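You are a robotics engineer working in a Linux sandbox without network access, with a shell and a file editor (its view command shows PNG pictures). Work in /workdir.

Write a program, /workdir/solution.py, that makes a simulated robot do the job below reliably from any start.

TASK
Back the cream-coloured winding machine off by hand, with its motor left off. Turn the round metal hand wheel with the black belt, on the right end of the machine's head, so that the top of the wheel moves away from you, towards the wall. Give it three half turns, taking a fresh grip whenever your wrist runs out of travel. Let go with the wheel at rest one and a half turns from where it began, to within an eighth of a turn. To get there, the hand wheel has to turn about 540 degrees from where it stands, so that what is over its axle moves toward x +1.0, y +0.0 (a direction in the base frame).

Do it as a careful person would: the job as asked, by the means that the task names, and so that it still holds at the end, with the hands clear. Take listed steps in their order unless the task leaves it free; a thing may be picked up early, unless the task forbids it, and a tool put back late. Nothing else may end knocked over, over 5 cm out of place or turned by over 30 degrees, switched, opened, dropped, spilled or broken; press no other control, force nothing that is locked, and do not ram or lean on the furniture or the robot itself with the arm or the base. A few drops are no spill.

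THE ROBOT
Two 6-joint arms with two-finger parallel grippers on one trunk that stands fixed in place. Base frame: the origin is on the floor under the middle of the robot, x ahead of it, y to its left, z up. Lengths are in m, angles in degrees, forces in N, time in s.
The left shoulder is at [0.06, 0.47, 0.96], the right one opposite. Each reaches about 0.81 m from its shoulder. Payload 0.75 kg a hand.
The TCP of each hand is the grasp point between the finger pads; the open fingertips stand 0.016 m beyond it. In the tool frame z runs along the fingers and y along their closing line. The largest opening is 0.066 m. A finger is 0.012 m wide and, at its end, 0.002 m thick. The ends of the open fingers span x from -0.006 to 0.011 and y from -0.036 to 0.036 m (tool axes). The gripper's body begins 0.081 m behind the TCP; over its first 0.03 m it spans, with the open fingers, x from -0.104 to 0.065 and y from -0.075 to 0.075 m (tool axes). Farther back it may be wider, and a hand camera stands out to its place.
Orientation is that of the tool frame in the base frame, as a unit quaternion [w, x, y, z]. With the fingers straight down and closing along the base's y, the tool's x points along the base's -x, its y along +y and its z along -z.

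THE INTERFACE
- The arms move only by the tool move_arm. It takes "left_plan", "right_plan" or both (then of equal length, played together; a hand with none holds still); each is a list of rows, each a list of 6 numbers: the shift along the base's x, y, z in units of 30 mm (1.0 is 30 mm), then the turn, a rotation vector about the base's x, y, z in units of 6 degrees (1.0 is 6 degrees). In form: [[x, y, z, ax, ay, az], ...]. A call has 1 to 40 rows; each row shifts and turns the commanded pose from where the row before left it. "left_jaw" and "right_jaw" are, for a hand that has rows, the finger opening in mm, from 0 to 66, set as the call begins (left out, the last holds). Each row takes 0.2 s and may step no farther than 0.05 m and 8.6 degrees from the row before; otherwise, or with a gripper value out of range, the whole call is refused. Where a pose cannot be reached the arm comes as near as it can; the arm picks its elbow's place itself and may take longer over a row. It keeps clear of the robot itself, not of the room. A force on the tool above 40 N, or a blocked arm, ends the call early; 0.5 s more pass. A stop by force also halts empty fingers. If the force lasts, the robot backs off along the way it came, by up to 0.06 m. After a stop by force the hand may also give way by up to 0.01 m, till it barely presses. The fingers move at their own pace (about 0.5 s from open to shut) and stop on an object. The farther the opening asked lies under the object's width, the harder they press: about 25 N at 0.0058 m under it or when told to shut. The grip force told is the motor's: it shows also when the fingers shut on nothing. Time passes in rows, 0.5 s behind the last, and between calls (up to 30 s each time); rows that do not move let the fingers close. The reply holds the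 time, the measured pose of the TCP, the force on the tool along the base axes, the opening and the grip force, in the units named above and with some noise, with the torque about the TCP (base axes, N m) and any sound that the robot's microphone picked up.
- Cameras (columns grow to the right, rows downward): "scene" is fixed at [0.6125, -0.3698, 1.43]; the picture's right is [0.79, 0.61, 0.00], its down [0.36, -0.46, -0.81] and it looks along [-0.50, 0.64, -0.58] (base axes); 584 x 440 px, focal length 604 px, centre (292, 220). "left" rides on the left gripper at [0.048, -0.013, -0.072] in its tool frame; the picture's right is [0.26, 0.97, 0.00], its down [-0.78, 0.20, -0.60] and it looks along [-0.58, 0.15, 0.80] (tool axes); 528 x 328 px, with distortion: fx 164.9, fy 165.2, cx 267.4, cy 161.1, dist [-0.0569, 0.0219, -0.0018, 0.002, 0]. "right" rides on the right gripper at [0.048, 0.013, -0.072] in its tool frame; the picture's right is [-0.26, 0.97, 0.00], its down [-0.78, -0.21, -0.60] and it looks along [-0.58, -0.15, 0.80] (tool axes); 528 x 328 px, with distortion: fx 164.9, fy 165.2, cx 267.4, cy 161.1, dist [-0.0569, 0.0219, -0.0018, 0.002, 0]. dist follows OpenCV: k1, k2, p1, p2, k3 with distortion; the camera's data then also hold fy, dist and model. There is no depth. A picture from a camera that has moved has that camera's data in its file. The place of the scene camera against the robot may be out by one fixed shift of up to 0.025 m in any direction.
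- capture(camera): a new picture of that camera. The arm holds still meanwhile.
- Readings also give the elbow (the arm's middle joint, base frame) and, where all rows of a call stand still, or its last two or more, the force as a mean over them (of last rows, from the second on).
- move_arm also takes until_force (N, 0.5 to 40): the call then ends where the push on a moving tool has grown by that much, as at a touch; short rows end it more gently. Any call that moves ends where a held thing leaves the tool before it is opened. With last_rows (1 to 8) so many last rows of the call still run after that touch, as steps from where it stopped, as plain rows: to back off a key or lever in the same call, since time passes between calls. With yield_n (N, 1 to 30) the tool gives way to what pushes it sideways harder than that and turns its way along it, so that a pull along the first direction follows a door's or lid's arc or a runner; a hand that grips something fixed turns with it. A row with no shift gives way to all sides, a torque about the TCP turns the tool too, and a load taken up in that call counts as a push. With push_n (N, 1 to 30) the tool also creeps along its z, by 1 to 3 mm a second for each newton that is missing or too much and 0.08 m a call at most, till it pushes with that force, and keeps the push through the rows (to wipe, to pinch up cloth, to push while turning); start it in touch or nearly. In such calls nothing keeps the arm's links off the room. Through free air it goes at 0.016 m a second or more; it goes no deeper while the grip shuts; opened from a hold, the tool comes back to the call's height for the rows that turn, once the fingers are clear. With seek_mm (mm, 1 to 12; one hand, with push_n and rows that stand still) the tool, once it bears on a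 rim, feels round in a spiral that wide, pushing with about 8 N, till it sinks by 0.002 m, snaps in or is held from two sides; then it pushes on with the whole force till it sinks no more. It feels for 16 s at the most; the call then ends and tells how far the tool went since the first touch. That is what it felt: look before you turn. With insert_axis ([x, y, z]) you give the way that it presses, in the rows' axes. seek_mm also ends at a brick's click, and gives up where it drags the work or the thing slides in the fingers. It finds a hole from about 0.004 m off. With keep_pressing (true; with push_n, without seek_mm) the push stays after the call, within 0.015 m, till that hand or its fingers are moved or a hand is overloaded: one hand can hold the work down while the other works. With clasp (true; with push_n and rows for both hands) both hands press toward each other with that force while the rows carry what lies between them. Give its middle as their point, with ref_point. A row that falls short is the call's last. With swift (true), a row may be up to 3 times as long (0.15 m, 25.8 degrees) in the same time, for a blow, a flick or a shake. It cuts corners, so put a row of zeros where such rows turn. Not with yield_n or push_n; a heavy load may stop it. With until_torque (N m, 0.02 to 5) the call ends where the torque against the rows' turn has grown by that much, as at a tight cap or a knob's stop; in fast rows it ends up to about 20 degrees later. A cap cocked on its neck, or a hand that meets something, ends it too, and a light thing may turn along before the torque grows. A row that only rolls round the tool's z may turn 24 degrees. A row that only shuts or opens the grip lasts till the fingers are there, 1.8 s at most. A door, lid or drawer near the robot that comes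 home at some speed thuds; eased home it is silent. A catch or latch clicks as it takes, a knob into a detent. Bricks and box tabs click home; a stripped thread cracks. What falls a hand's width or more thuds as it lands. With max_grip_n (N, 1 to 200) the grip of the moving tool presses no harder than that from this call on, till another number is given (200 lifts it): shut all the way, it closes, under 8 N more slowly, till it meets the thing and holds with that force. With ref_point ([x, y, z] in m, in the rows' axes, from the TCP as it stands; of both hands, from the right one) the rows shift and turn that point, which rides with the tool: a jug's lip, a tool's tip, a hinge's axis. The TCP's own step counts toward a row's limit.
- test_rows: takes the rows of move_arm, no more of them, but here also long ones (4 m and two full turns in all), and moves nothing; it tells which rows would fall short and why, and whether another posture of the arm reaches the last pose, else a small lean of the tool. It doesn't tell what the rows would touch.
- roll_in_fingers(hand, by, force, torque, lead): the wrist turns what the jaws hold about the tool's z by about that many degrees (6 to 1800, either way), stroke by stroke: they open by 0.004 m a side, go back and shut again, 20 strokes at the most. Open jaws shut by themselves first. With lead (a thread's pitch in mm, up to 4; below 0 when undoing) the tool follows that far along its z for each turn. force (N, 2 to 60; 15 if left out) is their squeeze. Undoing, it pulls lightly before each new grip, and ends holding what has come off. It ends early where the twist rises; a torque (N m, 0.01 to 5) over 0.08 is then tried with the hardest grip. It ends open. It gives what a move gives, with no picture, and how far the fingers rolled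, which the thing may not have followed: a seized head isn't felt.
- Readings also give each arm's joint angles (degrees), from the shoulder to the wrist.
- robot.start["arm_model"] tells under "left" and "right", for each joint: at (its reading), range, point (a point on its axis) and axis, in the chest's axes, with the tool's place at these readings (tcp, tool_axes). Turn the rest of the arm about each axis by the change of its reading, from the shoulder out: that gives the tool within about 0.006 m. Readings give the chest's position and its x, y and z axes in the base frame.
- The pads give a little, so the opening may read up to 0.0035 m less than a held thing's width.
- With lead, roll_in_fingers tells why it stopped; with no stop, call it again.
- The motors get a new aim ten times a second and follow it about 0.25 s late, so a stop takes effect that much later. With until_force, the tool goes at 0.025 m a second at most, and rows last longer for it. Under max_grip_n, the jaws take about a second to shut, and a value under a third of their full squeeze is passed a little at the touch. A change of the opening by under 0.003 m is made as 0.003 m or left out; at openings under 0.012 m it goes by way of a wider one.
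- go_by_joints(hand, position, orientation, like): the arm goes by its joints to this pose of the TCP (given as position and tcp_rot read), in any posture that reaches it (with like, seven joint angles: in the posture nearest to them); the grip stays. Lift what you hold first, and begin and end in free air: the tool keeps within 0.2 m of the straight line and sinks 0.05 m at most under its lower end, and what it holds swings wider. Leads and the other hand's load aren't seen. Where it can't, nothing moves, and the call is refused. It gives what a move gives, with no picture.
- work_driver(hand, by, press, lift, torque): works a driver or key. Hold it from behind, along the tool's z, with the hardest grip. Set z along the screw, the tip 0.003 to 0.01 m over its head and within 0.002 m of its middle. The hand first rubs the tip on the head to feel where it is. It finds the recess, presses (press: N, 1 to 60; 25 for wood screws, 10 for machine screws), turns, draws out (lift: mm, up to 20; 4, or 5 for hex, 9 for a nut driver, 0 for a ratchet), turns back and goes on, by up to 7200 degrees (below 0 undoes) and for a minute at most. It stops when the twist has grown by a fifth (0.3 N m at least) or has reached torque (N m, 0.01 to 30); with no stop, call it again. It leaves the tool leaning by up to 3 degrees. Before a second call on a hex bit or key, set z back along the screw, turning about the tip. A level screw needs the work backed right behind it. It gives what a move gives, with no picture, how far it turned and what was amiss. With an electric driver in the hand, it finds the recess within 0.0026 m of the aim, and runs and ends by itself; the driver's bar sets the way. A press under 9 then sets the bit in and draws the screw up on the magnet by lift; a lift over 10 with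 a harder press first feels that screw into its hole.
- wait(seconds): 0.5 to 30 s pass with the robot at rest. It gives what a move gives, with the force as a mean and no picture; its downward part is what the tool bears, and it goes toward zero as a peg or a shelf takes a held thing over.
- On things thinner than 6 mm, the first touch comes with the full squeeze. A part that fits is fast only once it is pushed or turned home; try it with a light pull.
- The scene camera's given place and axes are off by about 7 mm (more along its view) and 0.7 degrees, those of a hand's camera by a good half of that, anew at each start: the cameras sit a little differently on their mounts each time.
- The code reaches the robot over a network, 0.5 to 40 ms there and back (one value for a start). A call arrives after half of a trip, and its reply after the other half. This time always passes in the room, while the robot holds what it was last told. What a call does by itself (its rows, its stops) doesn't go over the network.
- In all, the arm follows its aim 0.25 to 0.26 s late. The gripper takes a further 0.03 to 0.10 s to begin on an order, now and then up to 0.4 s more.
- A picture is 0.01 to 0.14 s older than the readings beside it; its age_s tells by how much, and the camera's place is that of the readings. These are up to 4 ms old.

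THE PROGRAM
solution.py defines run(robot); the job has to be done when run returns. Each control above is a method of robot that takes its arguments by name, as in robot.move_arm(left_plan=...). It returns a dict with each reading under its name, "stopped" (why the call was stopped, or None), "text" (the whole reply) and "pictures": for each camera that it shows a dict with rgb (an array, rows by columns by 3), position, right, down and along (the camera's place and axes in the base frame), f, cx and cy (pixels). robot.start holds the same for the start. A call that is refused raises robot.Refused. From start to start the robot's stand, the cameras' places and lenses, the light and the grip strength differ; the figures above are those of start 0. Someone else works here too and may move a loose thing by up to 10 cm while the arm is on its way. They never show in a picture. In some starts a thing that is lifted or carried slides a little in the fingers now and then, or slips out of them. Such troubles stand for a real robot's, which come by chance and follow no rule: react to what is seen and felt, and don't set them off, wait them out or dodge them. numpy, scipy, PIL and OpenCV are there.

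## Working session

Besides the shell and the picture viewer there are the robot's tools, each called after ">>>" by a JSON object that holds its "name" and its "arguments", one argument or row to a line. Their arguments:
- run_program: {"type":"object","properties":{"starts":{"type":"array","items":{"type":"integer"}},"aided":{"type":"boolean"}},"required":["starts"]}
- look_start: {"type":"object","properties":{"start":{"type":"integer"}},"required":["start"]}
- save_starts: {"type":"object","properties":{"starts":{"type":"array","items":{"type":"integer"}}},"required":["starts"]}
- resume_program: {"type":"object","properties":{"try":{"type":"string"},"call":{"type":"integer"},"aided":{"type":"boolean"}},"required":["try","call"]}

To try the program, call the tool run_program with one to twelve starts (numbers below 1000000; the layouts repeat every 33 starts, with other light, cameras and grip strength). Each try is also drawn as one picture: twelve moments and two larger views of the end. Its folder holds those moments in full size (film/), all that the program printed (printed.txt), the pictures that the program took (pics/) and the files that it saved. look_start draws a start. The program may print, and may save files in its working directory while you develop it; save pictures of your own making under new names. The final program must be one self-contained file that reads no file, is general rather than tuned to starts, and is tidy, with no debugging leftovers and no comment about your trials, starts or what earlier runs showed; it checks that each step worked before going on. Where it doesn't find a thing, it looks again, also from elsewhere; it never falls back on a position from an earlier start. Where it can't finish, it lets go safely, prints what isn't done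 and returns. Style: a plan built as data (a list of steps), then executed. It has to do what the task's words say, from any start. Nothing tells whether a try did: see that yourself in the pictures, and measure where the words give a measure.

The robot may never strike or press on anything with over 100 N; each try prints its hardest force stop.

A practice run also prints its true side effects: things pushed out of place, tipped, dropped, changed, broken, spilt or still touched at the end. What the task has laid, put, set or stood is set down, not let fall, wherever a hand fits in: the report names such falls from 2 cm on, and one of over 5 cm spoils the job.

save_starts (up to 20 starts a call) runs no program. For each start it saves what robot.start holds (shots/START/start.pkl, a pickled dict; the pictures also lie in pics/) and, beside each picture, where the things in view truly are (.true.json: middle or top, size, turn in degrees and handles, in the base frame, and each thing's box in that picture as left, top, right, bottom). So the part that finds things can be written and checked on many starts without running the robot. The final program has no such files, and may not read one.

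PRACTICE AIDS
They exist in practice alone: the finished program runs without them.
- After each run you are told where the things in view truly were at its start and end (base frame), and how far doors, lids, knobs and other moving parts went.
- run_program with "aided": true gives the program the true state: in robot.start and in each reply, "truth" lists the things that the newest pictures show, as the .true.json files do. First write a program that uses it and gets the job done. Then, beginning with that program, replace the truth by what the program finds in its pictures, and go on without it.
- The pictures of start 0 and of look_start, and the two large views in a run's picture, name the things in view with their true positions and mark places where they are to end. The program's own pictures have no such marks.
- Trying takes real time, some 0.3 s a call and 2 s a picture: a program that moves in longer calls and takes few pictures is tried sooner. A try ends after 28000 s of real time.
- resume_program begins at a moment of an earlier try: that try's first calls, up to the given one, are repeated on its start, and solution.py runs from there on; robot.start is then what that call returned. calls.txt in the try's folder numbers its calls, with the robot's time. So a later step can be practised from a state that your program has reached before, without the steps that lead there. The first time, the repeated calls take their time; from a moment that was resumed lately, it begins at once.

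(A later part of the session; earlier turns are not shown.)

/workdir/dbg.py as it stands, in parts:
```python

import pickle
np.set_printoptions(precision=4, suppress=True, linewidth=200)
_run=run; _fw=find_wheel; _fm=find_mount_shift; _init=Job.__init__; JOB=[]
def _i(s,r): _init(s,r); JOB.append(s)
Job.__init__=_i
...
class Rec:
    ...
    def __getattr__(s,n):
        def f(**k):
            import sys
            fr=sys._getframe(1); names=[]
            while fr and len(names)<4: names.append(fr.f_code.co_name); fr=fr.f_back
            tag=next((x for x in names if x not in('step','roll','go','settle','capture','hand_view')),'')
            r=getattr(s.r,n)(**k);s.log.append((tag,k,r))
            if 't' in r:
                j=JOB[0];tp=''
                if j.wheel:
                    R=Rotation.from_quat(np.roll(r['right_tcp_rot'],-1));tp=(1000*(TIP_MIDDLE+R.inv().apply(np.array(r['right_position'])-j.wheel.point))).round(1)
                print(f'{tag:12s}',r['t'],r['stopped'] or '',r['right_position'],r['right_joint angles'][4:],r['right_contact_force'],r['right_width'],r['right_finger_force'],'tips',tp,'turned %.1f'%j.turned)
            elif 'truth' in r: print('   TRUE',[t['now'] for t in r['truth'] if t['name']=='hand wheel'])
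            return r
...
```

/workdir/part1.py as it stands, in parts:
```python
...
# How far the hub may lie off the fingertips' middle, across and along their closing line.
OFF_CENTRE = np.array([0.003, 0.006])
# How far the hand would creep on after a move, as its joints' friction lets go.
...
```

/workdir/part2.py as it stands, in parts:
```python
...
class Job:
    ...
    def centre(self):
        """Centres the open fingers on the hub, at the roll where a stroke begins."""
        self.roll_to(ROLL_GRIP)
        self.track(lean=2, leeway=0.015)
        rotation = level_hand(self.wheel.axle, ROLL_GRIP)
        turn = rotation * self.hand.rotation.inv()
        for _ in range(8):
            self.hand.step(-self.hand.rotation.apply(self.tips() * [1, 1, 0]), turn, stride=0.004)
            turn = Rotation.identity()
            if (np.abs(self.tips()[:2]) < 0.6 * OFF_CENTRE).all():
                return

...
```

```bash
cd /workdir && cut -c1-170 runs/009_start24/printed.txt | sed -n '20,100p' | grep -v stroke
```

```text
   TRUE [0.0]
roll_to      28.7  [0.3876, -0.0145, 0.8367] [-57.0, -73.6, -90.8] [-1.3, -1.2, 3.7] 0.0659 0.1 tips [  2.    1.7 -50.5] turned 0.0
   TRUE [0.0]
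   MOUNT (array([-0.0003,  0.0027, -0.0082]), np.float64(0.9285714285714286))
   TRUE [0.0]
   SEE (array([0.3846, 0.0467, 0.8352]), array([-0.0226,  0.9997,  0.0128]), 0.79)
place        31.1  [0.384, 0.0185, 0.8354] [-54.5, -70.6, -85.1] [-9.8, -9.4, 9.1] 0.0659 0.1 tips [-0.1 -0.9 -9.2] turned 0.0
approach     41.6  [0.3843, 0.0197, 0.8355] [-54.5, -70.7, -85.0] [-3.8, -4.3, 5.8] 0.0659 0.1 tips [ 0.2 -1.  -8. ] turned 0.0
roll_to      42.7  [0.3842, 0.0198, 0.8353] [-54.6, -70.7, -84.2] [-4.7, -4.4, 5.9] 0.0659 0.1 tips [ 0.  -0.8 -7.9] turned 0.0
   TRUE [0.0]
   SEE (array([0.385 , 0.0463, 0.835 ]), array([-0.0285,  0.9996,  0.007 ]), 0.72)
centre       44.2  [0.3846, 0.0202, 0.8351] [-54.6, -70.6, -84.1] [-10.5, -8.5, 8.8] 0.0659 0.1 tips [-0.  -0.8 -7. ] turned 0.0
reach_in     46.1  [0.3838, 0.031, 0.8356] [-53.5, -69.0, -83.4] [-9.3, -10.3, 8.5] 0.0659 0.1 tips [-0.3 -1.2  3.8] turned 0.0
reach_in     47.2  [0.3842, 0.0328, 0.8349] [-53.5, -68.9, -83.3] [-9.4, -9.9, 8.7] 0.0659 0.1 tips [-0.1 -0.4  5.6] turned 0.0
take_hub     49.0  [0.3843, 0.0327, 0.8343] [-53.6, -68.7, -83.3] [-5.7, -5.9, 6.5] 0.0323 32.9 tips [-0.2  0.2  5.5] turned 0.0
let_go       57.4  [0.3853, 0.0325, 0.8369] [-53.4, -69.2, 6.3] [-3.9, -1.7, 2.1] 0.0659 0.1 tips [-1.  -0.7  5.3] turned 89.5
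let_go       58.7  [0.385, 0.0291, 0.8339] [-53.7, -69.3, 6.3] [4.4, 4.9, 2.4] 0.0659 0.3 tips [1.7 0.7 1.8] turned 89.5
roll_to      62.9  [0.384, 0.027, 0.8312] [-53.9, -69.4, -83.4] [0.0, -0.6, 1.9] 0.0659 0.1 tips [-1.7  3.  -0.2] turned 89.5
   TRUE [-89.3]
   SEE (array([0.3852, 0.0462, 0.835 ]), array([-0.0268,  0.9996,  0.0097]), 0.76)
centre       64.3  [0.384, 0.027, 0.8312] [-54.0, -69.4, -84.1] [-2.0, -0.2, 0.9] 0.0659 0.1 tips [-1.8  2.9 -0.2] turned 89.5
reach_in     65.6  [0.3839, 0.0297, 0.8331] [-53.9, -69.3, -84.0] [-9.1, -9.6, 4.0] 0.0659 0.0 tips [-1.2  1.1  2.5] turned 89.5
reach_in     66.8  [0.384, 0.033, 0.835] [-53.7, -68.9, -83.8] [-9.5, -10.0, 6.9] 0.0659 0.1 tips [-0.4 -0.7  5.8] turned 89.5
take_hub     68.5  [0.3843, 0.0332, 0.8344] [-53.7, -68.8, -83.8] [-1.0, -0.8, 2.4] 0.0325 33.2 tips [-0.3  0.   6. ] turned 89.5
let_go       76.9  [0.3858, 0.0331, 0.8363] [-53.6, -69.1, 6.3] [-3.2, -3.1, 3.2] 0.0659 0.1 tips [-0.3 -0.9  5.9] turned 179.6
let_go       78.2  [0.3846, 0.0283, 0.8318] [-54.0, -69.3, 6.5] [5.7, 6.3, -2.4] 0.0659 0.1 tips [3.5 2.  1.1] turned 179.6
roll_to      82.4  [0.3839, 0.0269, 0.8316] [-54.5, -69.6, -83.3] [-2.4, -1.1, 1.3] 0.0659 0.0 tips [-1.9  2.5 -0.3] turned 179.6
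   TRUE [-179.4]
   SEE (array([0.3852, 0.0463, 0.835 ]), array([-0.0262,  0.9996,  0.0101]), 0.77)
centre       83.8  [0.3851, 0.0269, 0.8319] [-54.2, -69.6, -83.7] [2.0, 1.0, -1.2] 0.0659 0.0 tips [-0.5  2.6 -0.4] turned 179.6
reach_in     85.1  [0.3851, 0.0306, 0.8333] [-53.9, -69.1, -83.5] [-6.8, -8.1, 3.6] 0.0659 0.0 tips [0.  1.3 3.3] turned 179.6
reach_in     86.2  [0.3847, 0.0335, 0.8346] [-53.7, -68.8, -83.3] [-6.8, -9.0, 4.0] 0.0659 0.0 tips [ 0.2 -0.   6.2] turned 179.6
take_hub     88.0  [0.3852, 0.0338, 0.8344] [-53.6, -68.7, -83.4] [-0.4, 1.2, 2.0] 0.0327 33.3 tips [0.6 0.3 6.5] turned 179.6
let_go       96.0  [0.3858, 0.0334, 0.8356] [-53.5, -68.9, 6.9] [1.4, 1.2, 0.2] 0.0655 0.0 tips [ 0.4 -0.6  6.1] turned 269.4
let_go       97.3  [0.3856, 0.0274, 0.8325] [-53.8, -69.6, 6.3] [6.5, 7.7, -4.3] 0.0655 0.0 tips [3.1 0.8 0. ] turned 269.4
roll_to      101.4  [0.384, 0.0264, 0.8309] [-54.1, -69.7, -83.8] [-1.2, -1.4, -0.3] 0.0655 0.0 tips [-1.9  3.1 -0.9] turned 269.4
   TRUE [-269.2]
   SEE (array([0.385 , 0.0465, 0.835 ]), array([-0.028 ,  0.9995,  0.0126]), 0.74)
centre       102.9  [0.3841, 0.0264, 0.8311] [-54.1, -69.7, -83.8] [3.9, 3.9, -5.3] 0.0655 0.1 tips [-1.7  3.1 -1.1] turned 269.4
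reach_in     104.4  [0.3845, 0.032, 0.8356] [-53.9, -69.3, -83.4] [-6.5, -7.8, 2.0] 0.0655 0.1 tips [ 0.4 -1.   4.6] turned 269.4
reach_in     105.5  [0.3847, 0.0323, 0.8356] [-53.9, -69.2, -83.4] [-5.8, -7.5, 1.6] 0.0655 0.0 tips [ 0.6 -0.9  4.9] turned 269.4
reach_in     106.7  [0.3848, 0.0323, 0.8357] [-53.9, -69.2, -83.4] [-6.5, -8.3, 1.5] 0.0655 0.0 tips [ 0.7 -1.   4.9] turned 269.4
reach_in     107.8  [0.3853, 0.034, 0.8365] [-53.9, -69.0, -83.4] [-7.2, -9.4, 2.6] 0.0655 0.1 tips [ 1.5 -1.5  6.6] turned 269.4
take_hub     109.5  [0.386, 0.0339, 0.8349] [-53.8, -68.7, -83.1] [1.2, 2.1, 0.4] 0.0327 33.0 tips [1.6 0.3 6.4] turned 269.4
let_go       117.5  [0.3859, 0.0336, 0.8351] [-53.6, -68.9, 6.8] [4.5, 5.8, -4.4] 0.0655 0.0 tips [ 1.  -0.6  6.1] turned 359.3
let_go       118.8  [0.3845, 0.0281, 0.8325] [-53.7, -69.8, 6.6] [3.9, 5.3, -4.3] 0.0655 0.1 tips [2.8 1.7 0.6] turned 359.3
roll_to      123.0  [0.3842, 0.0268, 0.832] [-54.1, -69.8, -83.9] [6.0, 5.4, -6.4] 0.0655 0.0 tips [-1.3  2.2 -0.7] turned 359.3
   TRUE [-359.6]
   SEE (array([0.385 , 0.0463, 0.8351]), array([-0.0281,  0.9996,  0.0066]), 0.73)
centre       124.4  [0.3834, 0.0268, 0.8315] [-54.4, -69.7, -83.4] [0.9, 0.2, -7.4] 0.0655 0.1 tips [-2.2  2.5 -0.5] turned 359.3
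centre       125.5  [0.3836, 0.0265, 0.831] [-54.6, -69.6, -83.1] [2.2, 2.3, -8.8] 0.0655 0.1 tips [-2.2  3.1 -0.8] turned 359.3
centre       126.6  [0.3851, 0.026, 0.832] [-54.9, -69.3, -82.6] [4.9, 5.9, -13.6] 0.0655 0.2 tips [-0.5  2.7 -1.3] turned 359.3
reach_in     128.2  [0.3854, 0.0306, 0.8344] [-54.7, -68.6, -82.3] [-2.3, -4.3, -5.5] 0.0655 0.0 tips [0.7 0.6 3.3] turned 359.3
reach_in     129.3  [0.3857, 0.0328, 0.8363] [-54.6, -68.4, -82.2] [-4.4, -5.3, -3.6] 0.0655 0.1 tips [ 1.7 -1.1  5.4] turned 359.3
take_hub     131.0  [0.3863, 0.0333, 0.8351] [-54.8, -68.0, -82.2] [-1.4, -0.5, -1.0] 0.0325 33.0 tips [1.9 0.3 5.9] turned 359.3
let_go       139.0  [0.3871, 0.0337, 0.8369] [-54.3, -68.1, 8.1] [-0.4, -0.4, -4.2] 0.0659 0.1 tips [-0.2 -2.3  6.3] turned 449.4
let_go       140.3  [0.3876, 0.0276, 0.8348] [-54.6, -69.0, 7.9] [9.8, 10.4, -11.8] 0.0659 0.0 tips [ 1.9 -2.   0.2] turned 449.4
roll_to      144.4  [0.3871, 0.0268, 0.8343] [-54.7, -68.9, -83.2] [8.3, 6.4, -12.4] 0.0659 0.0 tips [ 2.3  1.3 -0.6] turned 449.4
   TRUE [-449.7]
   SEE (array([0.385 , 0.0463, 0.8348]), array([-0.0312,  0.9995,  0.0066]), 0.73)
centre       145.9  [0.3851, 0.0265, 0.8349] [-54.9, -69.3, -83.4] [7.6, 8.2, -9.0] 0.0659 0.1 tips [ 0.5 -0.3 -0.8] turned 449.4
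reach_in     147.4  [0.3843, 0.0302, 0.8373] [-54.9, -69.0, -82.9] [-3.6, -5.9, -4.0] 0.0659 0.0 tips [ 0.6 -2.8  3. ] turned 449.4
reach_in     148.6  [0.3841, 0.034, 0.8397] [-54.8, -68.7, -82.7] [-4.7, -6.2, -1.8] 0.0659 0.0 tips [ 1.4 -5.1  6.8] turned 449.4
take_hub     150.3  [0.3861, 0.0332, 0.8353] [-54.4, -67.9, -82.7] [-0.1, 2.6, -0.9] 0.0327 33.1 tips [ 1.8 -0.1  5.9] turned 449.4
```

View /workdir/runs/009_start24/film.png

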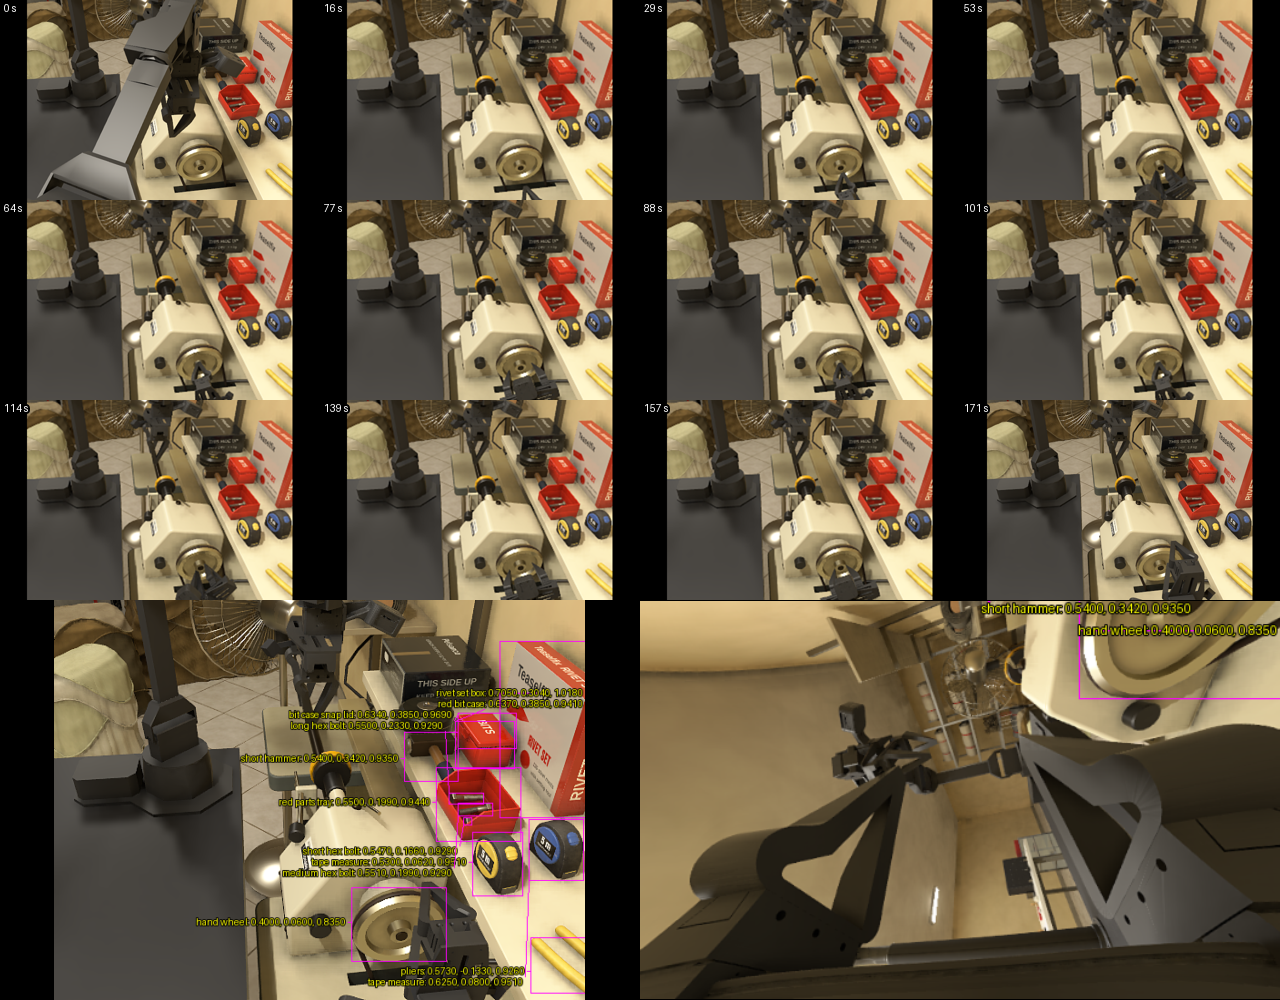

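```bash
cd /workdir && sed -i 's/^OFF_CENTRE = np.array(\[0.003, 0.006\])/OFF_CENTRE = np.array([0.004, 0.007])/; ' part1.py && sed -i 's/< 0.6 \* OFF_CENTRE/< OFF_CENTRE \/ 2/' part2.py && python3 - <<'EOF'
s=open('dbg.py').read()
s=s.replace("import pickle\n","import pickle\n_f=open('dbg.txt','w')\ndef dprint(*a): print(*a,file=_f,flush=True)\n")
s=s.replace("print('   ","dprint('   ").replace("print(f'{tag","dprint(f'{tag")
s=s.replace("_f=open('dbg.txt','w')\ndef dprint(*a): print(*a,file=_f,flush=True)\n","def dprint(*a):\n    with open('dbg.txt','a') as f: print(*a,file=f)\n")
open('dbg.py','w').write(s)
EOF
cat part1.py part2.py dbg.py > solution.py && python3 -c "import solution" && tail -35 solution.py | head -12
cat > stats.py <<'EOF'
import sys,re,glob,numpy as np
for d in sorted(sum((glob.glob('runs/'+a+'*') for a in sys.argv[1:]),[])):
    try: L=open(d+'/dbg.txt').read().splitlines()
    except Exception as e: print(d,e); continue
    see=[l for l in L if 'SEE' in l]
    sup=[re.findall(r'([\d.]+)\)$',l)[0] if 'None' not in l else '-' for l in see]
    ys=[float(re.findall(r'array\(\[([^\]]*)\]',l)[0].split(',')[1]) for l in see if 'None' not in l]
    tips=lambda l:[float(x) for x in re.findall(r'tips \[([^\]]*)\]',l)[0].split()]
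    g=[(tips(L[i-1]),l) for i,l in enumerate(L) if l.startswith('take_hub')]
    mx=max([tips(l)[2] for l in L if l.split()[0] in('reach_in','let_go','take_hub','centre')] or [0])
    F=max(np.linalg.norm([float(x) for x in re.findall(r'\[([^\]]*)\]',l)[2].split(',')]) for l in L if 'tips' in l)
    print(d,'sup',' '.join(sup));print('   ',[l.strip() for l in L if 'MOUNT' in l],'y spread %.1f'%(1000*np.ptp(ys[-6:])),'max depth',mx,'maxF %.0f'%F,'centres',sum(l.startswith('centre') for l in L),'looks',len(see))
    print('    grips',' | '.join('%.1f %.1f %.1f w%.1f'%(*t,1000*float(l.split(']')[3].split()[0])) for t,l in g))
EOF
```

```text
import pickle
def dprint(*a):
    with open('dbg.txt','a') as f: print(*a,file=f)
np.set_printoptions(precision=4, suppress=True, linewidth=200)
_run=run; _fw=find_wheel; _fm=find_mount_shift; _init=Job.__init__; JOB=[]
def _i(s,r): _init(s,r); JOB.append(s)
Job.__init__=_i
def find_wheel(v,a,l):
    n=_fw(v,a,l); dprint('   SEE',n and (n.point,n.axle,round(float(n.support),2))); return n
def find_mount_shift(*a):
```

>>> {"name": "run_program", "arguments": {
  "starts": [100,101,102,103,104,105,106,107,108,109,110,111],
  "aided": true
}}

```text
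start 100: the program ran to its end; ended at 166 s after 93 calls; force stops 0; side effects: none; picture: runs/010_start100/film.png
truly, at the start (base frame, m): hand wheel middle [0.4, 0.01, 0.835], turned to 0.0 degrees (shut 0.0, open 360.0); tape measure middle [0.53, 0.012, 0.951], turned -82.0 degrees; short hex bolt middle [0.547, 0.116, 0.929], turned 87.0 degrees; long hex bolt middle [0.55, 0.183, 0.929], turned 93.0 degrees; pliers middle [0.573, -0.184, 0.926], turned -70.0 degrees; red parts tray middle [0.55, 0.149, 0.944], turned -87.0 degrees; medium hex bolt middle [0.551, 0.149, 0.929], turned -90.0 degrees; short hammer middle [0.54, 0.292, 0.935], turned -90.0 degrees; tape measure middle [0.625, 0.03, 0.951], turned -80.0 degrees
truly, at the end (base frame, m): hand wheel middle [0.4, 0.01, 0.835], turned to -540.3 degrees (shut 0.0, open 360.0); pliers middle [0.573, -0.184, 0.926], turned -70.0 degrees; tape measure middle [0.53, 0.012, 0.951], turned -82.0 degrees; tape measure middle [0.625, 0.03, 0.951], turned -80.0 degrees; short hex bolt middle [0.547, 0.116, 0.929], turned 87.0 degrees; long hex bolt middle [0.55, 0.183, 0.929], turned 93.0 degrees; red parts tray middle [0.55, 0.149, 0.944], turned -87.0 degrees; medium hex bolt middle [0.551, 0.149, 0.929], turned -90.0 degrees; short hammer middle [0.54, 0.292, 0.935], turned -90.0 degrees
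truly, parts that move: hand wheel turns from 0 (shut) to 360 (open) degrees: 0 at the start, -540.3 to 0 on the way, -540.3 at the end; bit case snap lid turns from 0 (shut) to 100 (open) degrees: -0 at the start, -0 to -0 on the way, -0 at the end
Done: the wheel is turned by 539 degrees and the hand is clear.

start 101: the program ran to its end; ended at 185 s after 105 calls; force stops 0; side effects: none; picture: runs/010_start101/film.png
truly, at the start (base frame, m): hand wheel middle [0.45, 0.01, 0.835], turned to 0.0 degrees (shut 0.0, open 360.0); tape measure middle [0.58, 0.012, 0.951], turned -82.0 degrees; short hex bolt middle [0.597, 0.116, 0.929], turned 87.0 degrees; long hex bolt middle [0.6, 0.183, 0.929], turned 93.0 degrees; red parts tray middle [0.6, 0.149, 0.944], turned -87.0 degrees; medium hex bolt middle [0.601, 0.149, 0.929], turned -90.0 degrees; pliers middle [0.623, -0.183, 0.926], turned -70.0 degrees; short hammer middle [0.59, 0.292, 0.935], turned -90.0 degrees
truly, at the end (base frame, m): hand wheel middle [0.45, 0.01, 0.835], turned to -544.3 degrees (shut 0.0, open 360.0); tape measure middle [0.58, 0.012, 0.951], turned -82.0 degrees; tape measure middle [0.675, 0.03, 0.951], turned -80.0 degrees; short hex bolt middle [0.597, 0.116, 0.929], turned 87.0 degrees; red parts tray middle [0.6, 0.149, 0.944], turned -87.0 degrees; medium hex bolt middle [0.601, 0.149, 0.929], turned -90.0 degrees; long hex bolt middle [0.6, 0.183, 0.929], turned 93.0 degrees; short hammer middle [0.59, 0.292, 0.935], turned -90.0 degrees
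truly, parts that move: hand wheel turns from 0 (shut) to 360 (open) degrees: 0 at the start, -544.3 to 0 on the way, -544.3 at the end; bit case snap lid turns from 0 (shut) to 100 (open) degrees: -0 at the start, -0 to -0 on the way, -0 at the end
Done: the wheel is turned by 540 degrees and the hand is clear.

start 102: the program ran to its end; ended at 177 s after 102 calls; force stops 0; side effects: none; picture: runs/010_start102/film.png
truly, at the start (base frame, m): hand wheel middle [0.45, -0.04, 0.835], turned to 0.0 degrees (shut 0.0, open 360.0); tape measure middle [0.58, -0.038, 0.951], turned -82.0 degrees; short hex bolt middle [0.597, 0.066, 0.929], turned 87.0 degrees; long hex bolt middle [0.6, 0.133, 0.929], turned 93.0 degrees; red parts tray middle [0.6, 0.099, 0.944], turned -87.0 degrees; medium hex bolt middle [0.601, 0.099, 0.929], turned -90.0 degrees; short hammer middle [0.59, 0.242, 0.935], turned -90.0 degrees; pliers middle [0.623, -0.234, 0.926], turned -70.0 degrees
truly, at the end (base frame, m): hand wheel middle [0.45, -0.04, 0.835], turned to -543.2 degrees (shut 0.0, open 360.0); pliers middle [0.623, -0.234, 0.926], turned -70.0 degrees; tape measure middle [0.58, -0.038, 0.951], turned -82.0 degrees; tape measure middle [0.675, -0.02, 0.951], turned -80.0 degrees; short hex bolt middle [0.597, 0.066, 0.929], turned 87.0 degrees; red parts tray middle [0.6, 0.099, 0.944], turned -87.0 degrees; medium hex bolt middle [0.601, 0.099, 0.929], turned -90.0 degrees; long hex bolt middle [0.6, 0.133, 0.929], turned 93.0 degrees; short hammer middle [0.59, 0.242, 0.935], turned -90.0 degrees
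truly, parts that move: hand wheel turns from 0 (shut) to 360 (open) degrees: 0 at the start, -543.2 to 0 on the way, -543.2 at the end; bit case snap lid turns from 0 (shut) to 100 (open) degrees: -0 at the start, -0 to -0 on the way, -0 at the end
Done: the wheel is turned by 540 degrees and the hand is clear.

start 103: the program ran to its end; ended at 212 s after 128 calls; force stops 0; side effects: none; picture: runs/010_start103/film.png
truly, at the start (base frame, m): hand wheel middle [0.4, 0.06, 0.835], turned to 0.0 degrees (shut 0.0, open 360.0); short hex bolt middle [0.547, 0.166, 0.929], turned 87.0 degrees; long hex bolt middle [0.55, 0.233, 0.929], turned 93.0 degrees; red parts tray middle [0.55, 0.199, 0.944], turned -87.0 degrees; tape measure middle [0.53, 0.062, 0.951], turned -82.0 degrees; medium hex bolt middle [0.551, 0.199, 0.929], turned -90.0 degrees; pliers middle [0.573, -0.133, 0.926], turned -70.0 degrees; short hammer middle [0.54, 0.342, 0.935], turned -90.0 degrees; tape measure middle [0.625, 0.08, 0.951], turned -80.0 degrees; bit case snap lid middle [0.634, 0.385, 0.969], turned to -0.0 degrees (shut 0.0, open 100.0); red bit case middle [0.637, 0.385, 0.941], turned -90.0 degrees
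truly, at the end (base frame, m): hand wheel middle [0.4, 0.06, 0.835], turned to -544.6 degrees (shut 0.0, open 360.0); tape measure middle [0.53, 0.062, 0.951], turned -82.0 degrees; tape measure middle [0.625, 0.08, 0.951], turned -80.0 degrees; short hex bolt middle [0.547, 0.166, 0.929], turned 87.0 degrees; long hex bolt middle [0.55, 0.233, 0.929], turned 93.0 degrees; red parts tray middle [0.55, 0.199, 0.944], turned -87.0 degrees; medium hex bolt middle [0.551, 0.199, 0.929], turned -90.0 degrees; short hammer middle [0.54, 0.342, 0.935], turned -90.0 degrees; bit case snap lid middle [0.634, 0.385, 0.969], turned to -0.0 degrees (shut 0.0, open 100.0); red bit case middle [0.637, 0.385, 0.941], turned -90.0 degrees
truly, parts that move: hand wheel turns from 0 (shut) to 360 (open) degrees: 0 at the start, -544.6 to 0 on the way, -544.6 at the end; bit case snap lid turns from 0 (shut) to 100 (open) degrees: -0 at the start, -0 to -0 on the way, -0 at the end
Done: the wheel is turned by 540 degrees and the hand is clear.

start 104: the program ran to its end; ended at 22 s after 14 calls; force stops 0; side effects: none; picture: runs/010_start104/film.png
truly, at the start (base frame, m): hand wheel middle [0.4, 0.01, 0.835], turned to 0.0 degrees (shut 0.0, open 360.0); tape measure middle [0.53, 0.012, 0.951], turned -82.0 degrees; short hex bolt middle [0.547, 0.116, 0.929], turned 87.0 degrees; long hex bolt middle [0.55, 0.183, 0.929], turned 93.0 degrees; red parts tray middle [0.55, 0.149, 0.944], turned -87.0 degrees; medium hex bolt middle [0.551, 0.149, 0.929], turned -90.0 degrees; pliers middle [0.573, -0.184, 0.926], turned -70.0 degrees; short hammer middle [0.54, 0.292, 0.935], turned -90.0 degrees; tape measure middle [0.625, 0.03, 0.951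], turned -80.0 degrees
truly, at the end (base frame, m): hand wheel middle [0.4, 0.01, 0.835], turned to 0.0 degrees (shut 0.0, open 360.0); pliers middle [0.573, -0.184, 0.926], turned -70.0 degrees; tape measure middle [0.53, 0.012, 0.951], turned -82.0 degrees; short hex bolt middle [0.547, 0.116, 0.929], turned 87.0 degrees; long hex bolt middle [0.55, 0.183, 0.929], turned 93.0 degrees; red parts tray middle [0.55, 0.149, 0.944], turned -87.0 degrees; medium hex bolt middle [0.551, 0.149, 0.929], turned -90.0 degrees; short hammer middle [0.54, 0.292, 0.935], turned -90.0 degrees; tape measure middle [0.625, 0.03, 0.951], turned -80.0 degrees
truly, parts that move: hand wheel turns from 0 (shut) to 360 (open) degrees: 0 at the start, 0 to 0 on the way, 0 at the end
Gave up, as no hand wheel is in sight. The wheel is turned by 0 degrees.
Not done: sight the wheel; come down in front of the wheel; calibrate the hand's camera; approach the hub; first half turn; second half turn; third half turn; take the hand clear

start 105: the program ran to its end; ended at 184 s after 107 calls; force stops 0; side effects: none; picture: runs/010_start105/film.png
truly, at the start (base frame, m): hand wheel middle [0.45, 0.01, 0.835], turned to 0.0 degrees (shut 0.0, open 360.0); tape measure middle [0.58, 0.012, 0.951], turned -82.0 degrees; short hex bolt middle [0.597, 0.116, 0.929], turned 87.0 degrees; long hex bolt middle [0.6, 0.183, 0.929], turned 93.0 degrees; red parts tray middle [0.6, 0.149, 0.944], turned -87.0 degrees; medium hex bolt middle [0.601, 0.149, 0.929], turned -90.0 degrees; pliers middle [0.623, -0.184, 0.926], turned -70.0 degrees; short hammer middle [0.59, 0.292, 0.935], turned -90.0 degrees
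truly, at the end (base frame, m): hand wheel middle [0.45, 0.01, 0.835], turned to -543.2 degrees (shut 0.0, open 360.0); pliers middle [0.623, -0.184, 0.926], turned -70.0 degrees; tape measure middle [0.58, 0.012, 0.951], turned -82.0 degrees; tape measure middle [0.675, 0.03, 0.951], turned -80.0 degrees; short hex bolt middle [0.597, 0.116, 0.929], turned 87.0 degrees; red parts tray middle [0.6, 0.149, 0.944], turned -87.0 degrees; medium hex bolt middle [0.601, 0.149, 0.929], turned -90.0 degrees; long hex bolt middle [0.6, 0.183, 0.929], turned 93.0 degrees; short hammer middle [0.59, 0.292, 0.935], turned -90.0 degrees
truly, parts that move: hand wheel turns from 0 (shut) to 360 (open) degrees: 0 at the start, -543.2 to 0 on the way, -543.2 at the end; bit case snap lid turns from 0 (shut) to 100 (open) degrees: -0 at the start, -0 to -0 on the way, -0 at the end
Done: the wheel is turned by 540 degrees and the hand is clear.

start 106: the program ran to its end; ended at 175 s after 96 calls; force stops 0; side effects: none; picture: runs/010_start106/film.png
truly, at the start (base frame, m): hand wheel middle [0.45, -0.04, 0.835], turned to 0.0 degrees (shut 0.0, open 360.0); tape measure middle [0.58, -0.038, 0.951], turned -82.0 degrees; short hex bolt middle [0.597, 0.066, 0.929], turned 87.0 degrees; pliers middle [0.623, -0.233, 0.926], turned -70.0 degrees; long hex bolt middle [0.6, 0.133, 0.929], turned 93.0 degrees; red parts tray middle [0.6, 0.099, 0.944], turned -87.0 degrees; medium hex bolt middle [0.601, 0.099, 0.929], turned -90.0 degrees; short hammer middle [0.59, 0.242, 0.935], turned -90.0 degrees; tape measure middle [0.675, -0.02, 0.951], turned -80.0 degrees
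truly, at the end (base frame, m): hand wheel middle [0.45, -0.04, 0.835], turned to -540.1 degrees (shut 0.0, open 360.0); pliers middle [0.623, -0.233, 0.926], turned -70.0 degrees; tape measure middle [0.58, -0.038, 0.951], turned -82.0 degrees; tape measure middle [0.675, -0.02, 0.951], turned -80.0 degrees; short hex bolt middle [0.597, 0.066, 0.929], turned 87.0 degrees; red parts tray middle [0.6, 0.099, 0.944], turned -87.0 degrees; medium hex bolt middle [0.601, 0.099, 0.929], turned -90.0 degrees; long hex bolt middle [0.6, 0.133, 0.929], turned 93.0 degrees; short hammer middle [0.59, 0.242, 0.935], turned -90.0 degrees
truly, parts that move: hand wheel turns from 0 (shut) to 360 (open) degrees: 0 at the start, -540.1 to 0 on the way, -540.1 at the end; bit case snap lid turns from 0 (shut) to 100 (open) degrees: -0 at the start, -0 to -0 on the way, -0 at the end
Done: the wheel is turned by 539 degrees and the hand is clear.

start 107: the program ran to its end; ended at 191 s after 110 calls; force stops 0; side effects: none; picture: runs/010_start107/film.png
truly, at the start (base frame, m): hand wheel middle [0.4, 0.06, 0.835], turned to 0.0 degrees (shut 0.0, open 360.0); short hex bolt middle [0.547, 0.166, 0.929], turned 87.0 degrees; long hex bolt middle [0.55, 0.233, 0.929], turned 93.0 degrees; red parts tray middle [0.55, 0.199, 0.944], turned -87.0 degrees; medium hex bolt middle [0.551, 0.199, 0.929], turned -90.0 degrees; tape measure middle [0.53, 0.062, 0.951], turned -82.0 degrees; pliers middle [0.573, -0.134, 0.926], turned -70.0 degrees; short hammer middle [0.54, 0.342, 0.935], turned -90.0 degrees; tape measure middle [0.625, 0.08, 0.951], turned -80.0 degrees; bit case snap lid middle [0.634, 0.385, 0.969], turned to -0.0 degrees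 (shut 0.0, open 100.0); red bit case middle [0.637, 0.385, 0.941], turned -90.0 degrees; rivet set box middle [0.705, 0.303, 1.018], turned -90.0 degrees; long measuring tape middle [0.555, 0.505, 0.95], turned -10.0 degrees
truly, at the end (base frame, m): hand wheel middle [0.4, 0.06, 0.835], turned to -543.7 degrees (shut 0.0, open 360.0); pliers middle [0.573, -0.134, 0.926], turned -70.0 degrees; tape measure middle [0.53, 0.062, 0.951], turned -82.0 degrees; short hex bolt middle [0.547, 0.166, 0.929], turned 87.0 degrees; tape measure middle [0.625, 0.08, 0.951], turned -80.0 degrees; long hex bolt middle [0.55, 0.233, 0.929], turned 93.0 degrees; red parts tray middle [0.55, 0.199, 0.944], turned -87.0 degrees; medium hex bolt middle [0.551, 0.199, 0.929], turned -90.0 degrees; short hammer middle [0.54, 0.342, 0.935], turned -90.0 degrees; bit case snap lid middle [0.634, 0.385, 0.969], turned to -0.0 degrees (shut 0.0, open 100.0); red bit case middle [0.637, 0.385, 0.941], turned -90.0 degrees; rivet set box middle [0.705, 0.303, 1.018], turned -90.0 degrees; long measuring tape middle [0.555, 0.505, 0.95], turned -10.0 degrees
truly, parts that move: hand wheel turns from 0 (shut) to 360 (open) degrees: 0 at the start, -543.7 to 0 on the way, -543.7 at the end; bit case snap lid turns from 0 (shut) to 100 (open) degrees: -0 at the start, -0 to -0 on the way, -0 at the end
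Done: the wheel is turned by 539 degrees and the hand is clear.

start 108: the program ran to its end; ended at 167 s after 95 calls; force stops 0; side effects: none; picture: runs/010_start108/film.png
truly, at the start (base frame, m): hand wheel middle [0.4, 0.01, 0.835], turned to 0.0 degrees (shut 0.0, open 360.0); tape measure middle [0.53, 0.012, 0.951], turned -82.0 degrees; short hex bolt middle [0.547, 0.116, 0.929], turned 87.0 degrees; long hex bolt middle [0.55, 0.183, 0.929], turned 93.0 degrees; red parts tray middle [0.55, 0.149, 0.944], turned -87.0 degrees; medium hex bolt middle [0.551, 0.149, 0.929], turned -90.0 degrees; pliers middle [0.573, -0.184, 0.926], turned -70.0 degrees; short hammer middle [0.54, 0.292, 0.935], turned -90.0 degrees; tape measure middle [0.625, 0.03, 0.951], turned -80.0 degrees
truly, at the end (base frame, m): hand wheel middle [0.4, 0.01, 0.835], turned to -539.0 degrees (shut 0.0, open 360.0); pliers middle [0.573, -0.184, 0.926], turned -70.0 degrees; tape measure middle [0.53, 0.012, 0.951], turned -82.0 degrees; tape measure middle [0.625, 0.03, 0.951], turned -80.0 degrees; short hex bolt middle [0.547, 0.116, 0.929], turned 87.0 degrees; long hex bolt middle [0.55, 0.183, 0.929], turned 93.0 degrees; red parts tray middle [0.55, 0.149, 0.944], turned -87.0 degrees; medium hex bolt middle [0.551, 0.149, 0.929], turned -90.0 degrees; short hammer middle [0.54, 0.292, 0.935], turned -90.0 degrees
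truly, parts that move: hand wheel turns from 0 (shut) to 360 (open) degrees: 0 at the start, -539 to 0.2 on the way, -539 at the end; bit case snap lid turns from 0 (shut) to 100 (open) degrees: -0 at the start, -0 to -0 on the way, -0 at the end
Done: the wheel is turned by 539 degrees and the hand is clear.

start 109: the program ran to its end; ended at 167 s after 92 calls; force stops 0; side effects: none; picture: runs/010_start109/film.png
truly, at the start (base frame, m): hand wheel middle [0.45, 0.01, 0.835], turned to 0.0 degrees (shut 0.0, open 360.0); tape measure middle [0.58, 0.012, 0.951], turned -82.0 degrees; short hex bolt middle [0.597, 0.116, 0.929], turned 87.0 degrees; long hex bolt middle [0.6, 0.183, 0.929], turned 93.0 degrees; red parts tray middle [0.6, 0.149, 0.944], turned -87.0 degrees; pliers middle [0.623, -0.184, 0.926], turned -70.0 degrees; medium hex bolt middle [0.601, 0.149, 0.929], turned -90.0 degrees; short hammer middle [0.59, 0.292, 0.935], turned -90.0 degrees
truly, at the end (base frame, m): hand wheel middle [0.45, 0.01, 0.835], turned to -541.9 degrees (shut 0.0, open 360.0); pliers middle [0.623, -0.184, 0.926], turned -70.0 degrees; tape measure middle [0.58, 0.012, 0.951], turned -82.0 degrees; tape measure middle [0.675, 0.03, 0.951], turned -80.0 degrees; short hex bolt middle [0.597, 0.116, 0.929], turned 87.0 degrees; red parts tray middle [0.6, 0.149, 0.944], turned -87.0 degrees; medium hex bolt middle [0.601, 0.149, 0.929], turned -90.0 degrees; long hex bolt middle [0.6, 0.183, 0.929], turned 93.0 degrees; short hammer middle [0.59, 0.292, 0.935], turned -90.0 degrees
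truly, parts that move: hand wheel turns from 0 (shut) to 360 (open) degrees: 0 at the start, -541.9 to 0 on the way, -541.9 at the end; bit case snap lid turns from 0 (shut) to 100 (open) degrees: -0 at the start, -0 to -0 on the way, -0 at the end
Done: the wheel is turned by 540 degrees and the hand is clear.

start 110: the program ran to its end; ended at 165 s after 94 calls; force stops 0; side effects: none; picture: runs/010_start110/film.png
truly, at the start (base frame, m): hand wheel middle [0.45, -0.04, 0.835], turned to 0.0 degrees (shut 0.0, open 360.0); tape measure middle [0.58, -0.038, 0.951], turned -82.0 degrees; pliers middle [0.623, -0.233, 0.926], turned -70.0 degrees; short hex bolt middle [0.597, 0.066, 0.929], turned 87.0 degrees; long hex bolt middle [0.6, 0.133, 0.929], turned 93.0 degrees; red parts tray middle [0.6, 0.099, 0.944], turned -87.0 degrees; medium hex bolt middle [0.601, 0.099, 0.929], turned -90.0 degrees; short hammer middle [0.59, 0.242, 0.935], turned -90.0 degrees; tape measure middle [0.675, -0.02, 0.951], turned -80.0 degrees
truly, at the end (base frame, m): hand wheel middle [0.45, -0.04, 0.835], turned to -540.8 degrees (shut 0.0, open 360.0); pliers middle [0.623, -0.233, 0.926], turned -70.0 degrees; tape measure middle [0.58, -0.038, 0.951], turned -82.0 degrees; tape measure middle [0.675, -0.02, 0.951], turned -80.0 degrees; short hex bolt middle [0.597, 0.066, 0.929], turned 87.0 degrees; red parts tray middle [0.6, 0.099, 0.944], turned -87.0 degrees; medium hex bolt middle [0.601, 0.099, 0.929], turned -90.0 degrees; long hex bolt middle [0.6, 0.133, 0.929], turned 93.0 degrees; short hammer middle [0.59, 0.242, 0.935], turned -90.0 degrees
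truly, parts that move: hand wheel turns from 0 (shut) to 360 (open) degrees: 0 at the start, -540.8 to 0 on the way, -540.8 at the end; bit case snap lid turns from 0 (shut) to 100 (open) degrees: -0 at the start, -0 to -0 on the way, -0 at the end
Done: the wheel is turned by 540 degrees and the hand is clear.

start 111: the program ran to its end; ended at 224 s after 135 calls; force stops 0; side effects: none; picture: runs/010_start111/film.png
truly, at the start (base frame, m): hand wheel middle [0.4, 0.06, 0.835], turned to 0.0 degrees (shut 0.0, open 360.0); short hex bolt middle [0.547, 0.166, 0.929], turned 87.0 degrees; tape measure middle [0.53, 0.062, 0.951], turned -82.0 degrees; long hex bolt middle [0.55, 0.233, 0.929], turned 93.0 degrees; red parts tray middle [0.55, 0.199, 0.944], turned -87.0 degrees; medium hex bolt middle [0.551, 0.199, 0.929], turned -90.0 degrees; pliers middle [0.573, -0.133, 0.926], turned -70.0 degrees; short hammer middle [0.54, 0.342, 0.935], turned -90.0 degrees; tape measure middle [0.625, 0.08, 0.951], turned -80.0 degrees; bit case snap lid middle [0.634, 0.385, 0.969], turned to -0.0 degrees (shut 0.0, open 100.0); rivet set box middle [0.705, 0.304, 1.018], turned -90.0 degrees; red bit case middle [0.637, 0.385, 0.941], turned -90.0 degrees; long measuring tape middle [0.555, 0.506, 0.95], turned -10.0 degrees
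truly, at the end (base frame, m): hand wheel middle [0.4, 0.06, 0.835], turned to -541.8 degrees (shut 0.0, open 360.0); tape measure middle [0.53, 0.062, 0.951], turned -82.0 degrees; short hex bolt middle [0.547, 0.166, 0.929], turned 87.0 degrees; long hex bolt middle [0.55, 0.233, 0.929], turned 93.0 degrees; red parts tray middle [0.55, 0.199, 0.944], turned -87.0 degrees; tape measure middle [0.625, 0.08, 0.951], turned -80.0 degrees; medium hex bolt middle [0.551, 0.199, 0.929], turned -90.0 degrees; short hammer middle [0.54, 0.342, 0.935], turned -90.0 degrees; bit case snap lid middle [0.634, 0.385, 0.969], turned to -0.0 degrees (shut 0.0, open 100.0); rivet set box middle [0.705, 0.304, 1.018], turned -90.0 degrees; red bit case middle [0.637, 0.385, 0.941], turned -90.0 degrees; long measuring tape middle [0.555, 0.506, 0.95], turned -10.0 degrees
truly, parts that move: hand wheel turns from 0 (shut) to 360 (open) degrees: 0 at the start, -541.8 to 0 on the way, -541.8 at the end; bit case snap lid turns from 0 (shut) to 100 (open) degrees: -0 at the start, -0 to -0 on the way, -0 at the end
Done: the wheel is turned by 540 degrees and the hand is clear.
```

```bash
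cd /workdir && python3 stats.py 010; cut -c1-170 runs/010_start104/dbg.txt; ls runs/010_start104/pics; python3 - <<'EOF'
import glob
from PIL import Image
fs=sorted(glob.glob('/workdir/runs/010_start104/pics/*right.png'))
W=Image.new('RGB',(528*3,328*2))
for i,f in enumerate(fs[:6]): W.paste(Image.open(f),(528*(i%3),328*(i//3)))
W.save('/workdir/m104.png')
EOF
```

```text
runs/010_start100 sup 0.86 0.92 0.75 0.82 0.79 0.76 0.78 0.76 0.81 0.77 0.75
    ['MOUNT (array([ 0.0069,  0.0064, -0.007 ]), np.float64(0.8809523809523809))'] y spread 0.3 max depth 6.4 maxF 18 centres 6 looks 11
    grips -1.3 -1.3 5.5 w32.4 | -2.5 1.1 5.2 w32.4 | -0.1 -0.8 6.1 w32.6 | -0.1 -1.4 6.3 w32.6 | 0.3 -2.7 5.6 w32.4 | -1.4 -1.1 5.7 w32.4
runs/010_start101 sup 0.89 0.9 0.82 0.8 0.82 0.72 0.72 0.74 0.7 0.74 0.71
    ['MOUNT (array([-0.0016, -0.0012,  0.0027]), np.float64(0.9642857142857143))'] y spread 0.4 max depth 6.6 maxF 19 centres 18 looks 11
    grips 0.1 -0.7 6.0 w32.3 | -0.1 -0.2 6.5 w32.3 | 2.0 -3.9 6.3 w32.3 | -1.8 -1.5 5.8 w32.3 | 1.7 -3.6 5.4 w32.1 | 0.9 -1.0 5.8 w32.1
runs/010_start102 sup 0.78 0.9 0.82 0.8 0.88 0.74 0.76 0.74 0.74 0.76 0.77
    ['MOUNT (array([-0.0008,  0.0008, -0.0018]), np.float64(0.9523809523809523))'] y spread 0.4 max depth 6.6 maxF 20 centres 12 looks 11
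    grips -1.3 2.2 5.6 w32.2 | -2.5 2.7 5.9 w32.5 | -1.3 -0.4 6.2 w32.5 | -1.8 -5.0 6.1 w32.2 | 1.4 -0.3 6.1 w32.5 | -1.5 -0.2 5.6 w32.2
runs/010_start103 sup 0.77 0.92 0.76 0.77 0.78 0.7 0.72 0.73 0.72 0.7 0.75 0.69 0.71
    ['MOUNT (array([-0.0053, -0.0005,  0.0095]), np.float64(0.8452380952380952))'] y spread 0.4 max depth 6.8 maxF 21 centres 27 looks 13
    grips 0.2 -1.5 5.6 w32.6 | 1.3 -2.5 5.9 w32.6 | -0.3 -0.2 6.2 w32.6 | 3.4 -3.5 5.2 w32.2 | 0.4 -2.8 5.3 w31.8 | 1.4 -4.8 6.3 w32.6
runs/010_start104 sup 0.85 - - - - -
    [] y spread 0.0 max depth 0 maxF 15 centres 0 looks 6
    grips 
runs/010_start105 sup 0.87 0.9 0.78 0.79 0.81 0.77 0.77 0.79 0.78 0.76 0.78
    ['MOUNT (array([0.0008, 0.003 , 0.0035]), np.float64(1.0))'] y spread 0.3 max depth 6.6 maxF 21 centres 19 looks 11
    grips 0.3 -0.8 6.4 w32.7 | 2.2 -2.8 6.1 w32.7 | -3.4 -1.4 6.0 w32.4 | 3.1 -1.4 5.2 w32.4 | -2.0 -5.9 5.3 w32.1 | 1.9 1.3 5.9 w32.4
runs/010_start106 sup 0.74 0.91 0.82 0.81 0.87 0.74 0.75 0.76 0.73 0.77 0.76
    ['MOUNT (array([0.0009, 0.001 , 0.0002]), np.float64(0.9523809523809523))'] y spread 0.3 max depth 6.5 maxF 19 centres 6 looks 11
    grips -2.1 -1.1 6.5 w32.5 | -3.4 1.6 5.4 w32.2 | 0.4 -1.3 5.2 w32.2 | 1.0 -1.0 5.5 w32.2 | -0.5 -0.9 5.3 w32.3 | -1.6 0.0 6.0 w32.5
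runs/010_start107 sup 0.86 0.89 0.79 0.75 0.8 0.72 0.72 0.72 0.73 0.74 0.75 0.73
    ['MOUNT (array([0.0017, 0.0002, 0.0038]), np.float64(0.9166666666666666))'] y spread 0.6 max depth 6.3 maxF 21 centres 18 looks 12
    grips -3.1 -0.7 6.0 w32.5 | 0.6 -0.1 5.2 w32.2 | 0.9 -2.1 5.7 w32.2 | 3.3 -4.6 5.5 w32.0 | 0.2 -1.0 5.0 w32.2 | 2.2 -3.2 5.1 w32.0
runs/010_start108 sup 0.89 0.79 0.75 0.75 0.75 0.71 0.71 0.75 0.72 0.68 0.72
    ['MOUNT (array([-0.0014, -0.0015,  0.0061]), np.float64(0.9166666666666666))'] y spread 0.3 max depth 6.1 maxF 19 centres 7 looks 11
    grips -1.3 -0.0 5.7 w32.5 | -2.0 -0.0 5.3 w32.5 | 0.1 0.6 5.2 w32.3 | 0.6 -1.6 6.1 w32.5 | 0.6 -0.9 5.1 w32.5 | 0.0 -1.6 5.9 w32.5
runs/010_start109 sup 0.8 0.87 0.74 0.77 0.78 0.76 0.78 0.8 0.79 0.75 0.74
    ['MOUNT (array([ 0.0029,  0.0041, -0.0026]), np.float64(0.8690476190476191))'] y spread 0.2 max depth 6.3 maxF 19 centres 6 looks 11
    grips -0.5 -0.8 5.5 w32.3 | -0.3 0.7 5.9 w32.4 | -1.9 1.4 5.4 w32.4 | 2.5 -2.5 6.1 w32.4 | 0.2 -1.5 5.4 w32.3 | 0.5 -2.7 6.2 w32.6
runs/010_start110 sup 0.84 0.93 0.76 0.8 0.82 0.75 0.74 0.74 0.75 0.74 0.77
    ['MOUNT (array([ 0.0011, -0.0013,  0.0015]), np.float64(0.9166666666666666))'] y spread 0.5 max depth 6.8 maxF 24 centres 6 looks 11
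    grips -3.1 0.3 5.8 w32.3 | -1.2 1.2 5.2 w31.9 | -0.5 -0.6 5.7 w31.9 | -2.6 1.9 5.4 w31.9 | -0.2 -0.9 6.3 w32.3 | -3.0 1.1 5.2 w31.9
runs/010_start111 sup 0.8 0.87 0.71 0.73 0.77 0.71 0.69 0.73 0.7 0.72 0.71 0.73 0.7 0.66
    ['MOUNT (array([-0.0005,  0.0007,  0.0021]), np.float64(0.9166666666666666))'] y spread 0.3 max depth 6.5 maxF 23 centres 25 looks 14
    grips -0.4 -0.6 5.4 w32.2 | 2.0 -1.5 5.7 w32.2 | 1.2 -3.1 5.3 w32.2 | 1.8 -1.0 5.1 w32.2 | -0.5 -2.4 5.4 w32.2 | -3.1 0.9 5.6 w32.5
   SEE (array([ 0.4038, -0.0034,  0.839 ]), array([-0.0067,  1.    , -0.0027]), 0.85)
survey       1.6  [0.2631, -0.1238, 1.1245] [-0.2, 106.3, 59.5] [0.6, -0.9, 1.0] 0.0659 0.0 tips [ 142.5 -123.5 -264.7] turned 0.0
survey       3.9  [0.3328, -0.2173, 1.152] [-0.3, 111.8, 42.8] [0.8, 1.8, -8.3] 0.0659 0.1 tips [  78.8 -222.5 -286.2] turned 0.0
level_wrist  8.4  [0.3355, -0.218, 1.1508] [-86.5, -79.5, -20.9] [13.3, 5.8, 1.2] 0.0659 0.0 tips [ -73.9 -307.5 -199.5] turned 0.0
sight_wheel  10.7  [0.3583, -0.2252, 1.034] [-84.5, -84.4, -77.6] [-0.4, 1.3, 5.5] 0.0659 0.0 tips [  60.5 -191.  -202.9] turned 0.0
   TRUE [0.0]
   SEE None
sight_wheel  12.6  [0.3362, -0.1532, 1.0411] [-73.5, -73.7, -75.7] [10.9, 2.8, -6.7] 0.0659 0.1 tips  turned 0.0
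   TRUE [0.0]
   SEE None
sight_wheel  14.7  [0.3588, -0.2414, 1.0801] [-86.4, -85.5, -66.3] [1.2, 2.7, -8.7] 0.0659 0.1 tips  turned 0.0
   TRUE [0.0]
   SEE None
sight_wheel  17.1  [0.3572, -0.1417, 1.0871] [-76.4, -71.0, -68.2] [-10.9, -6.7, 0.6] 0.0659 0.0 tips  turned 0.0
   TRUE [0.0]
   SEE None
sight_wheel  20.3  [0.3607, -0.3356, 1.0805] [-96.6, -99.7, -67.7] [-11.2, 3.8, -0.5] 0.0659 0.0 tips  turned 0.0
   TRUE [0.0]
   SEE None
withdraw     22.0  [0.3609, -0.3357, 1.0808] [-96.6, -99.8, -67.7] [-9.7, 4.7, -0.1] 0.0659 0.1 tips  turned 0.0
000_left.json
000_left.png
000_right.json
000_right.png
000_scene.json
000_scene.png
006_right.json
006_right.png
008_right.json
008_right.png
011_right.json
011_right.png
013_right.json
013_right.png
016_right.json
016_right.png
```

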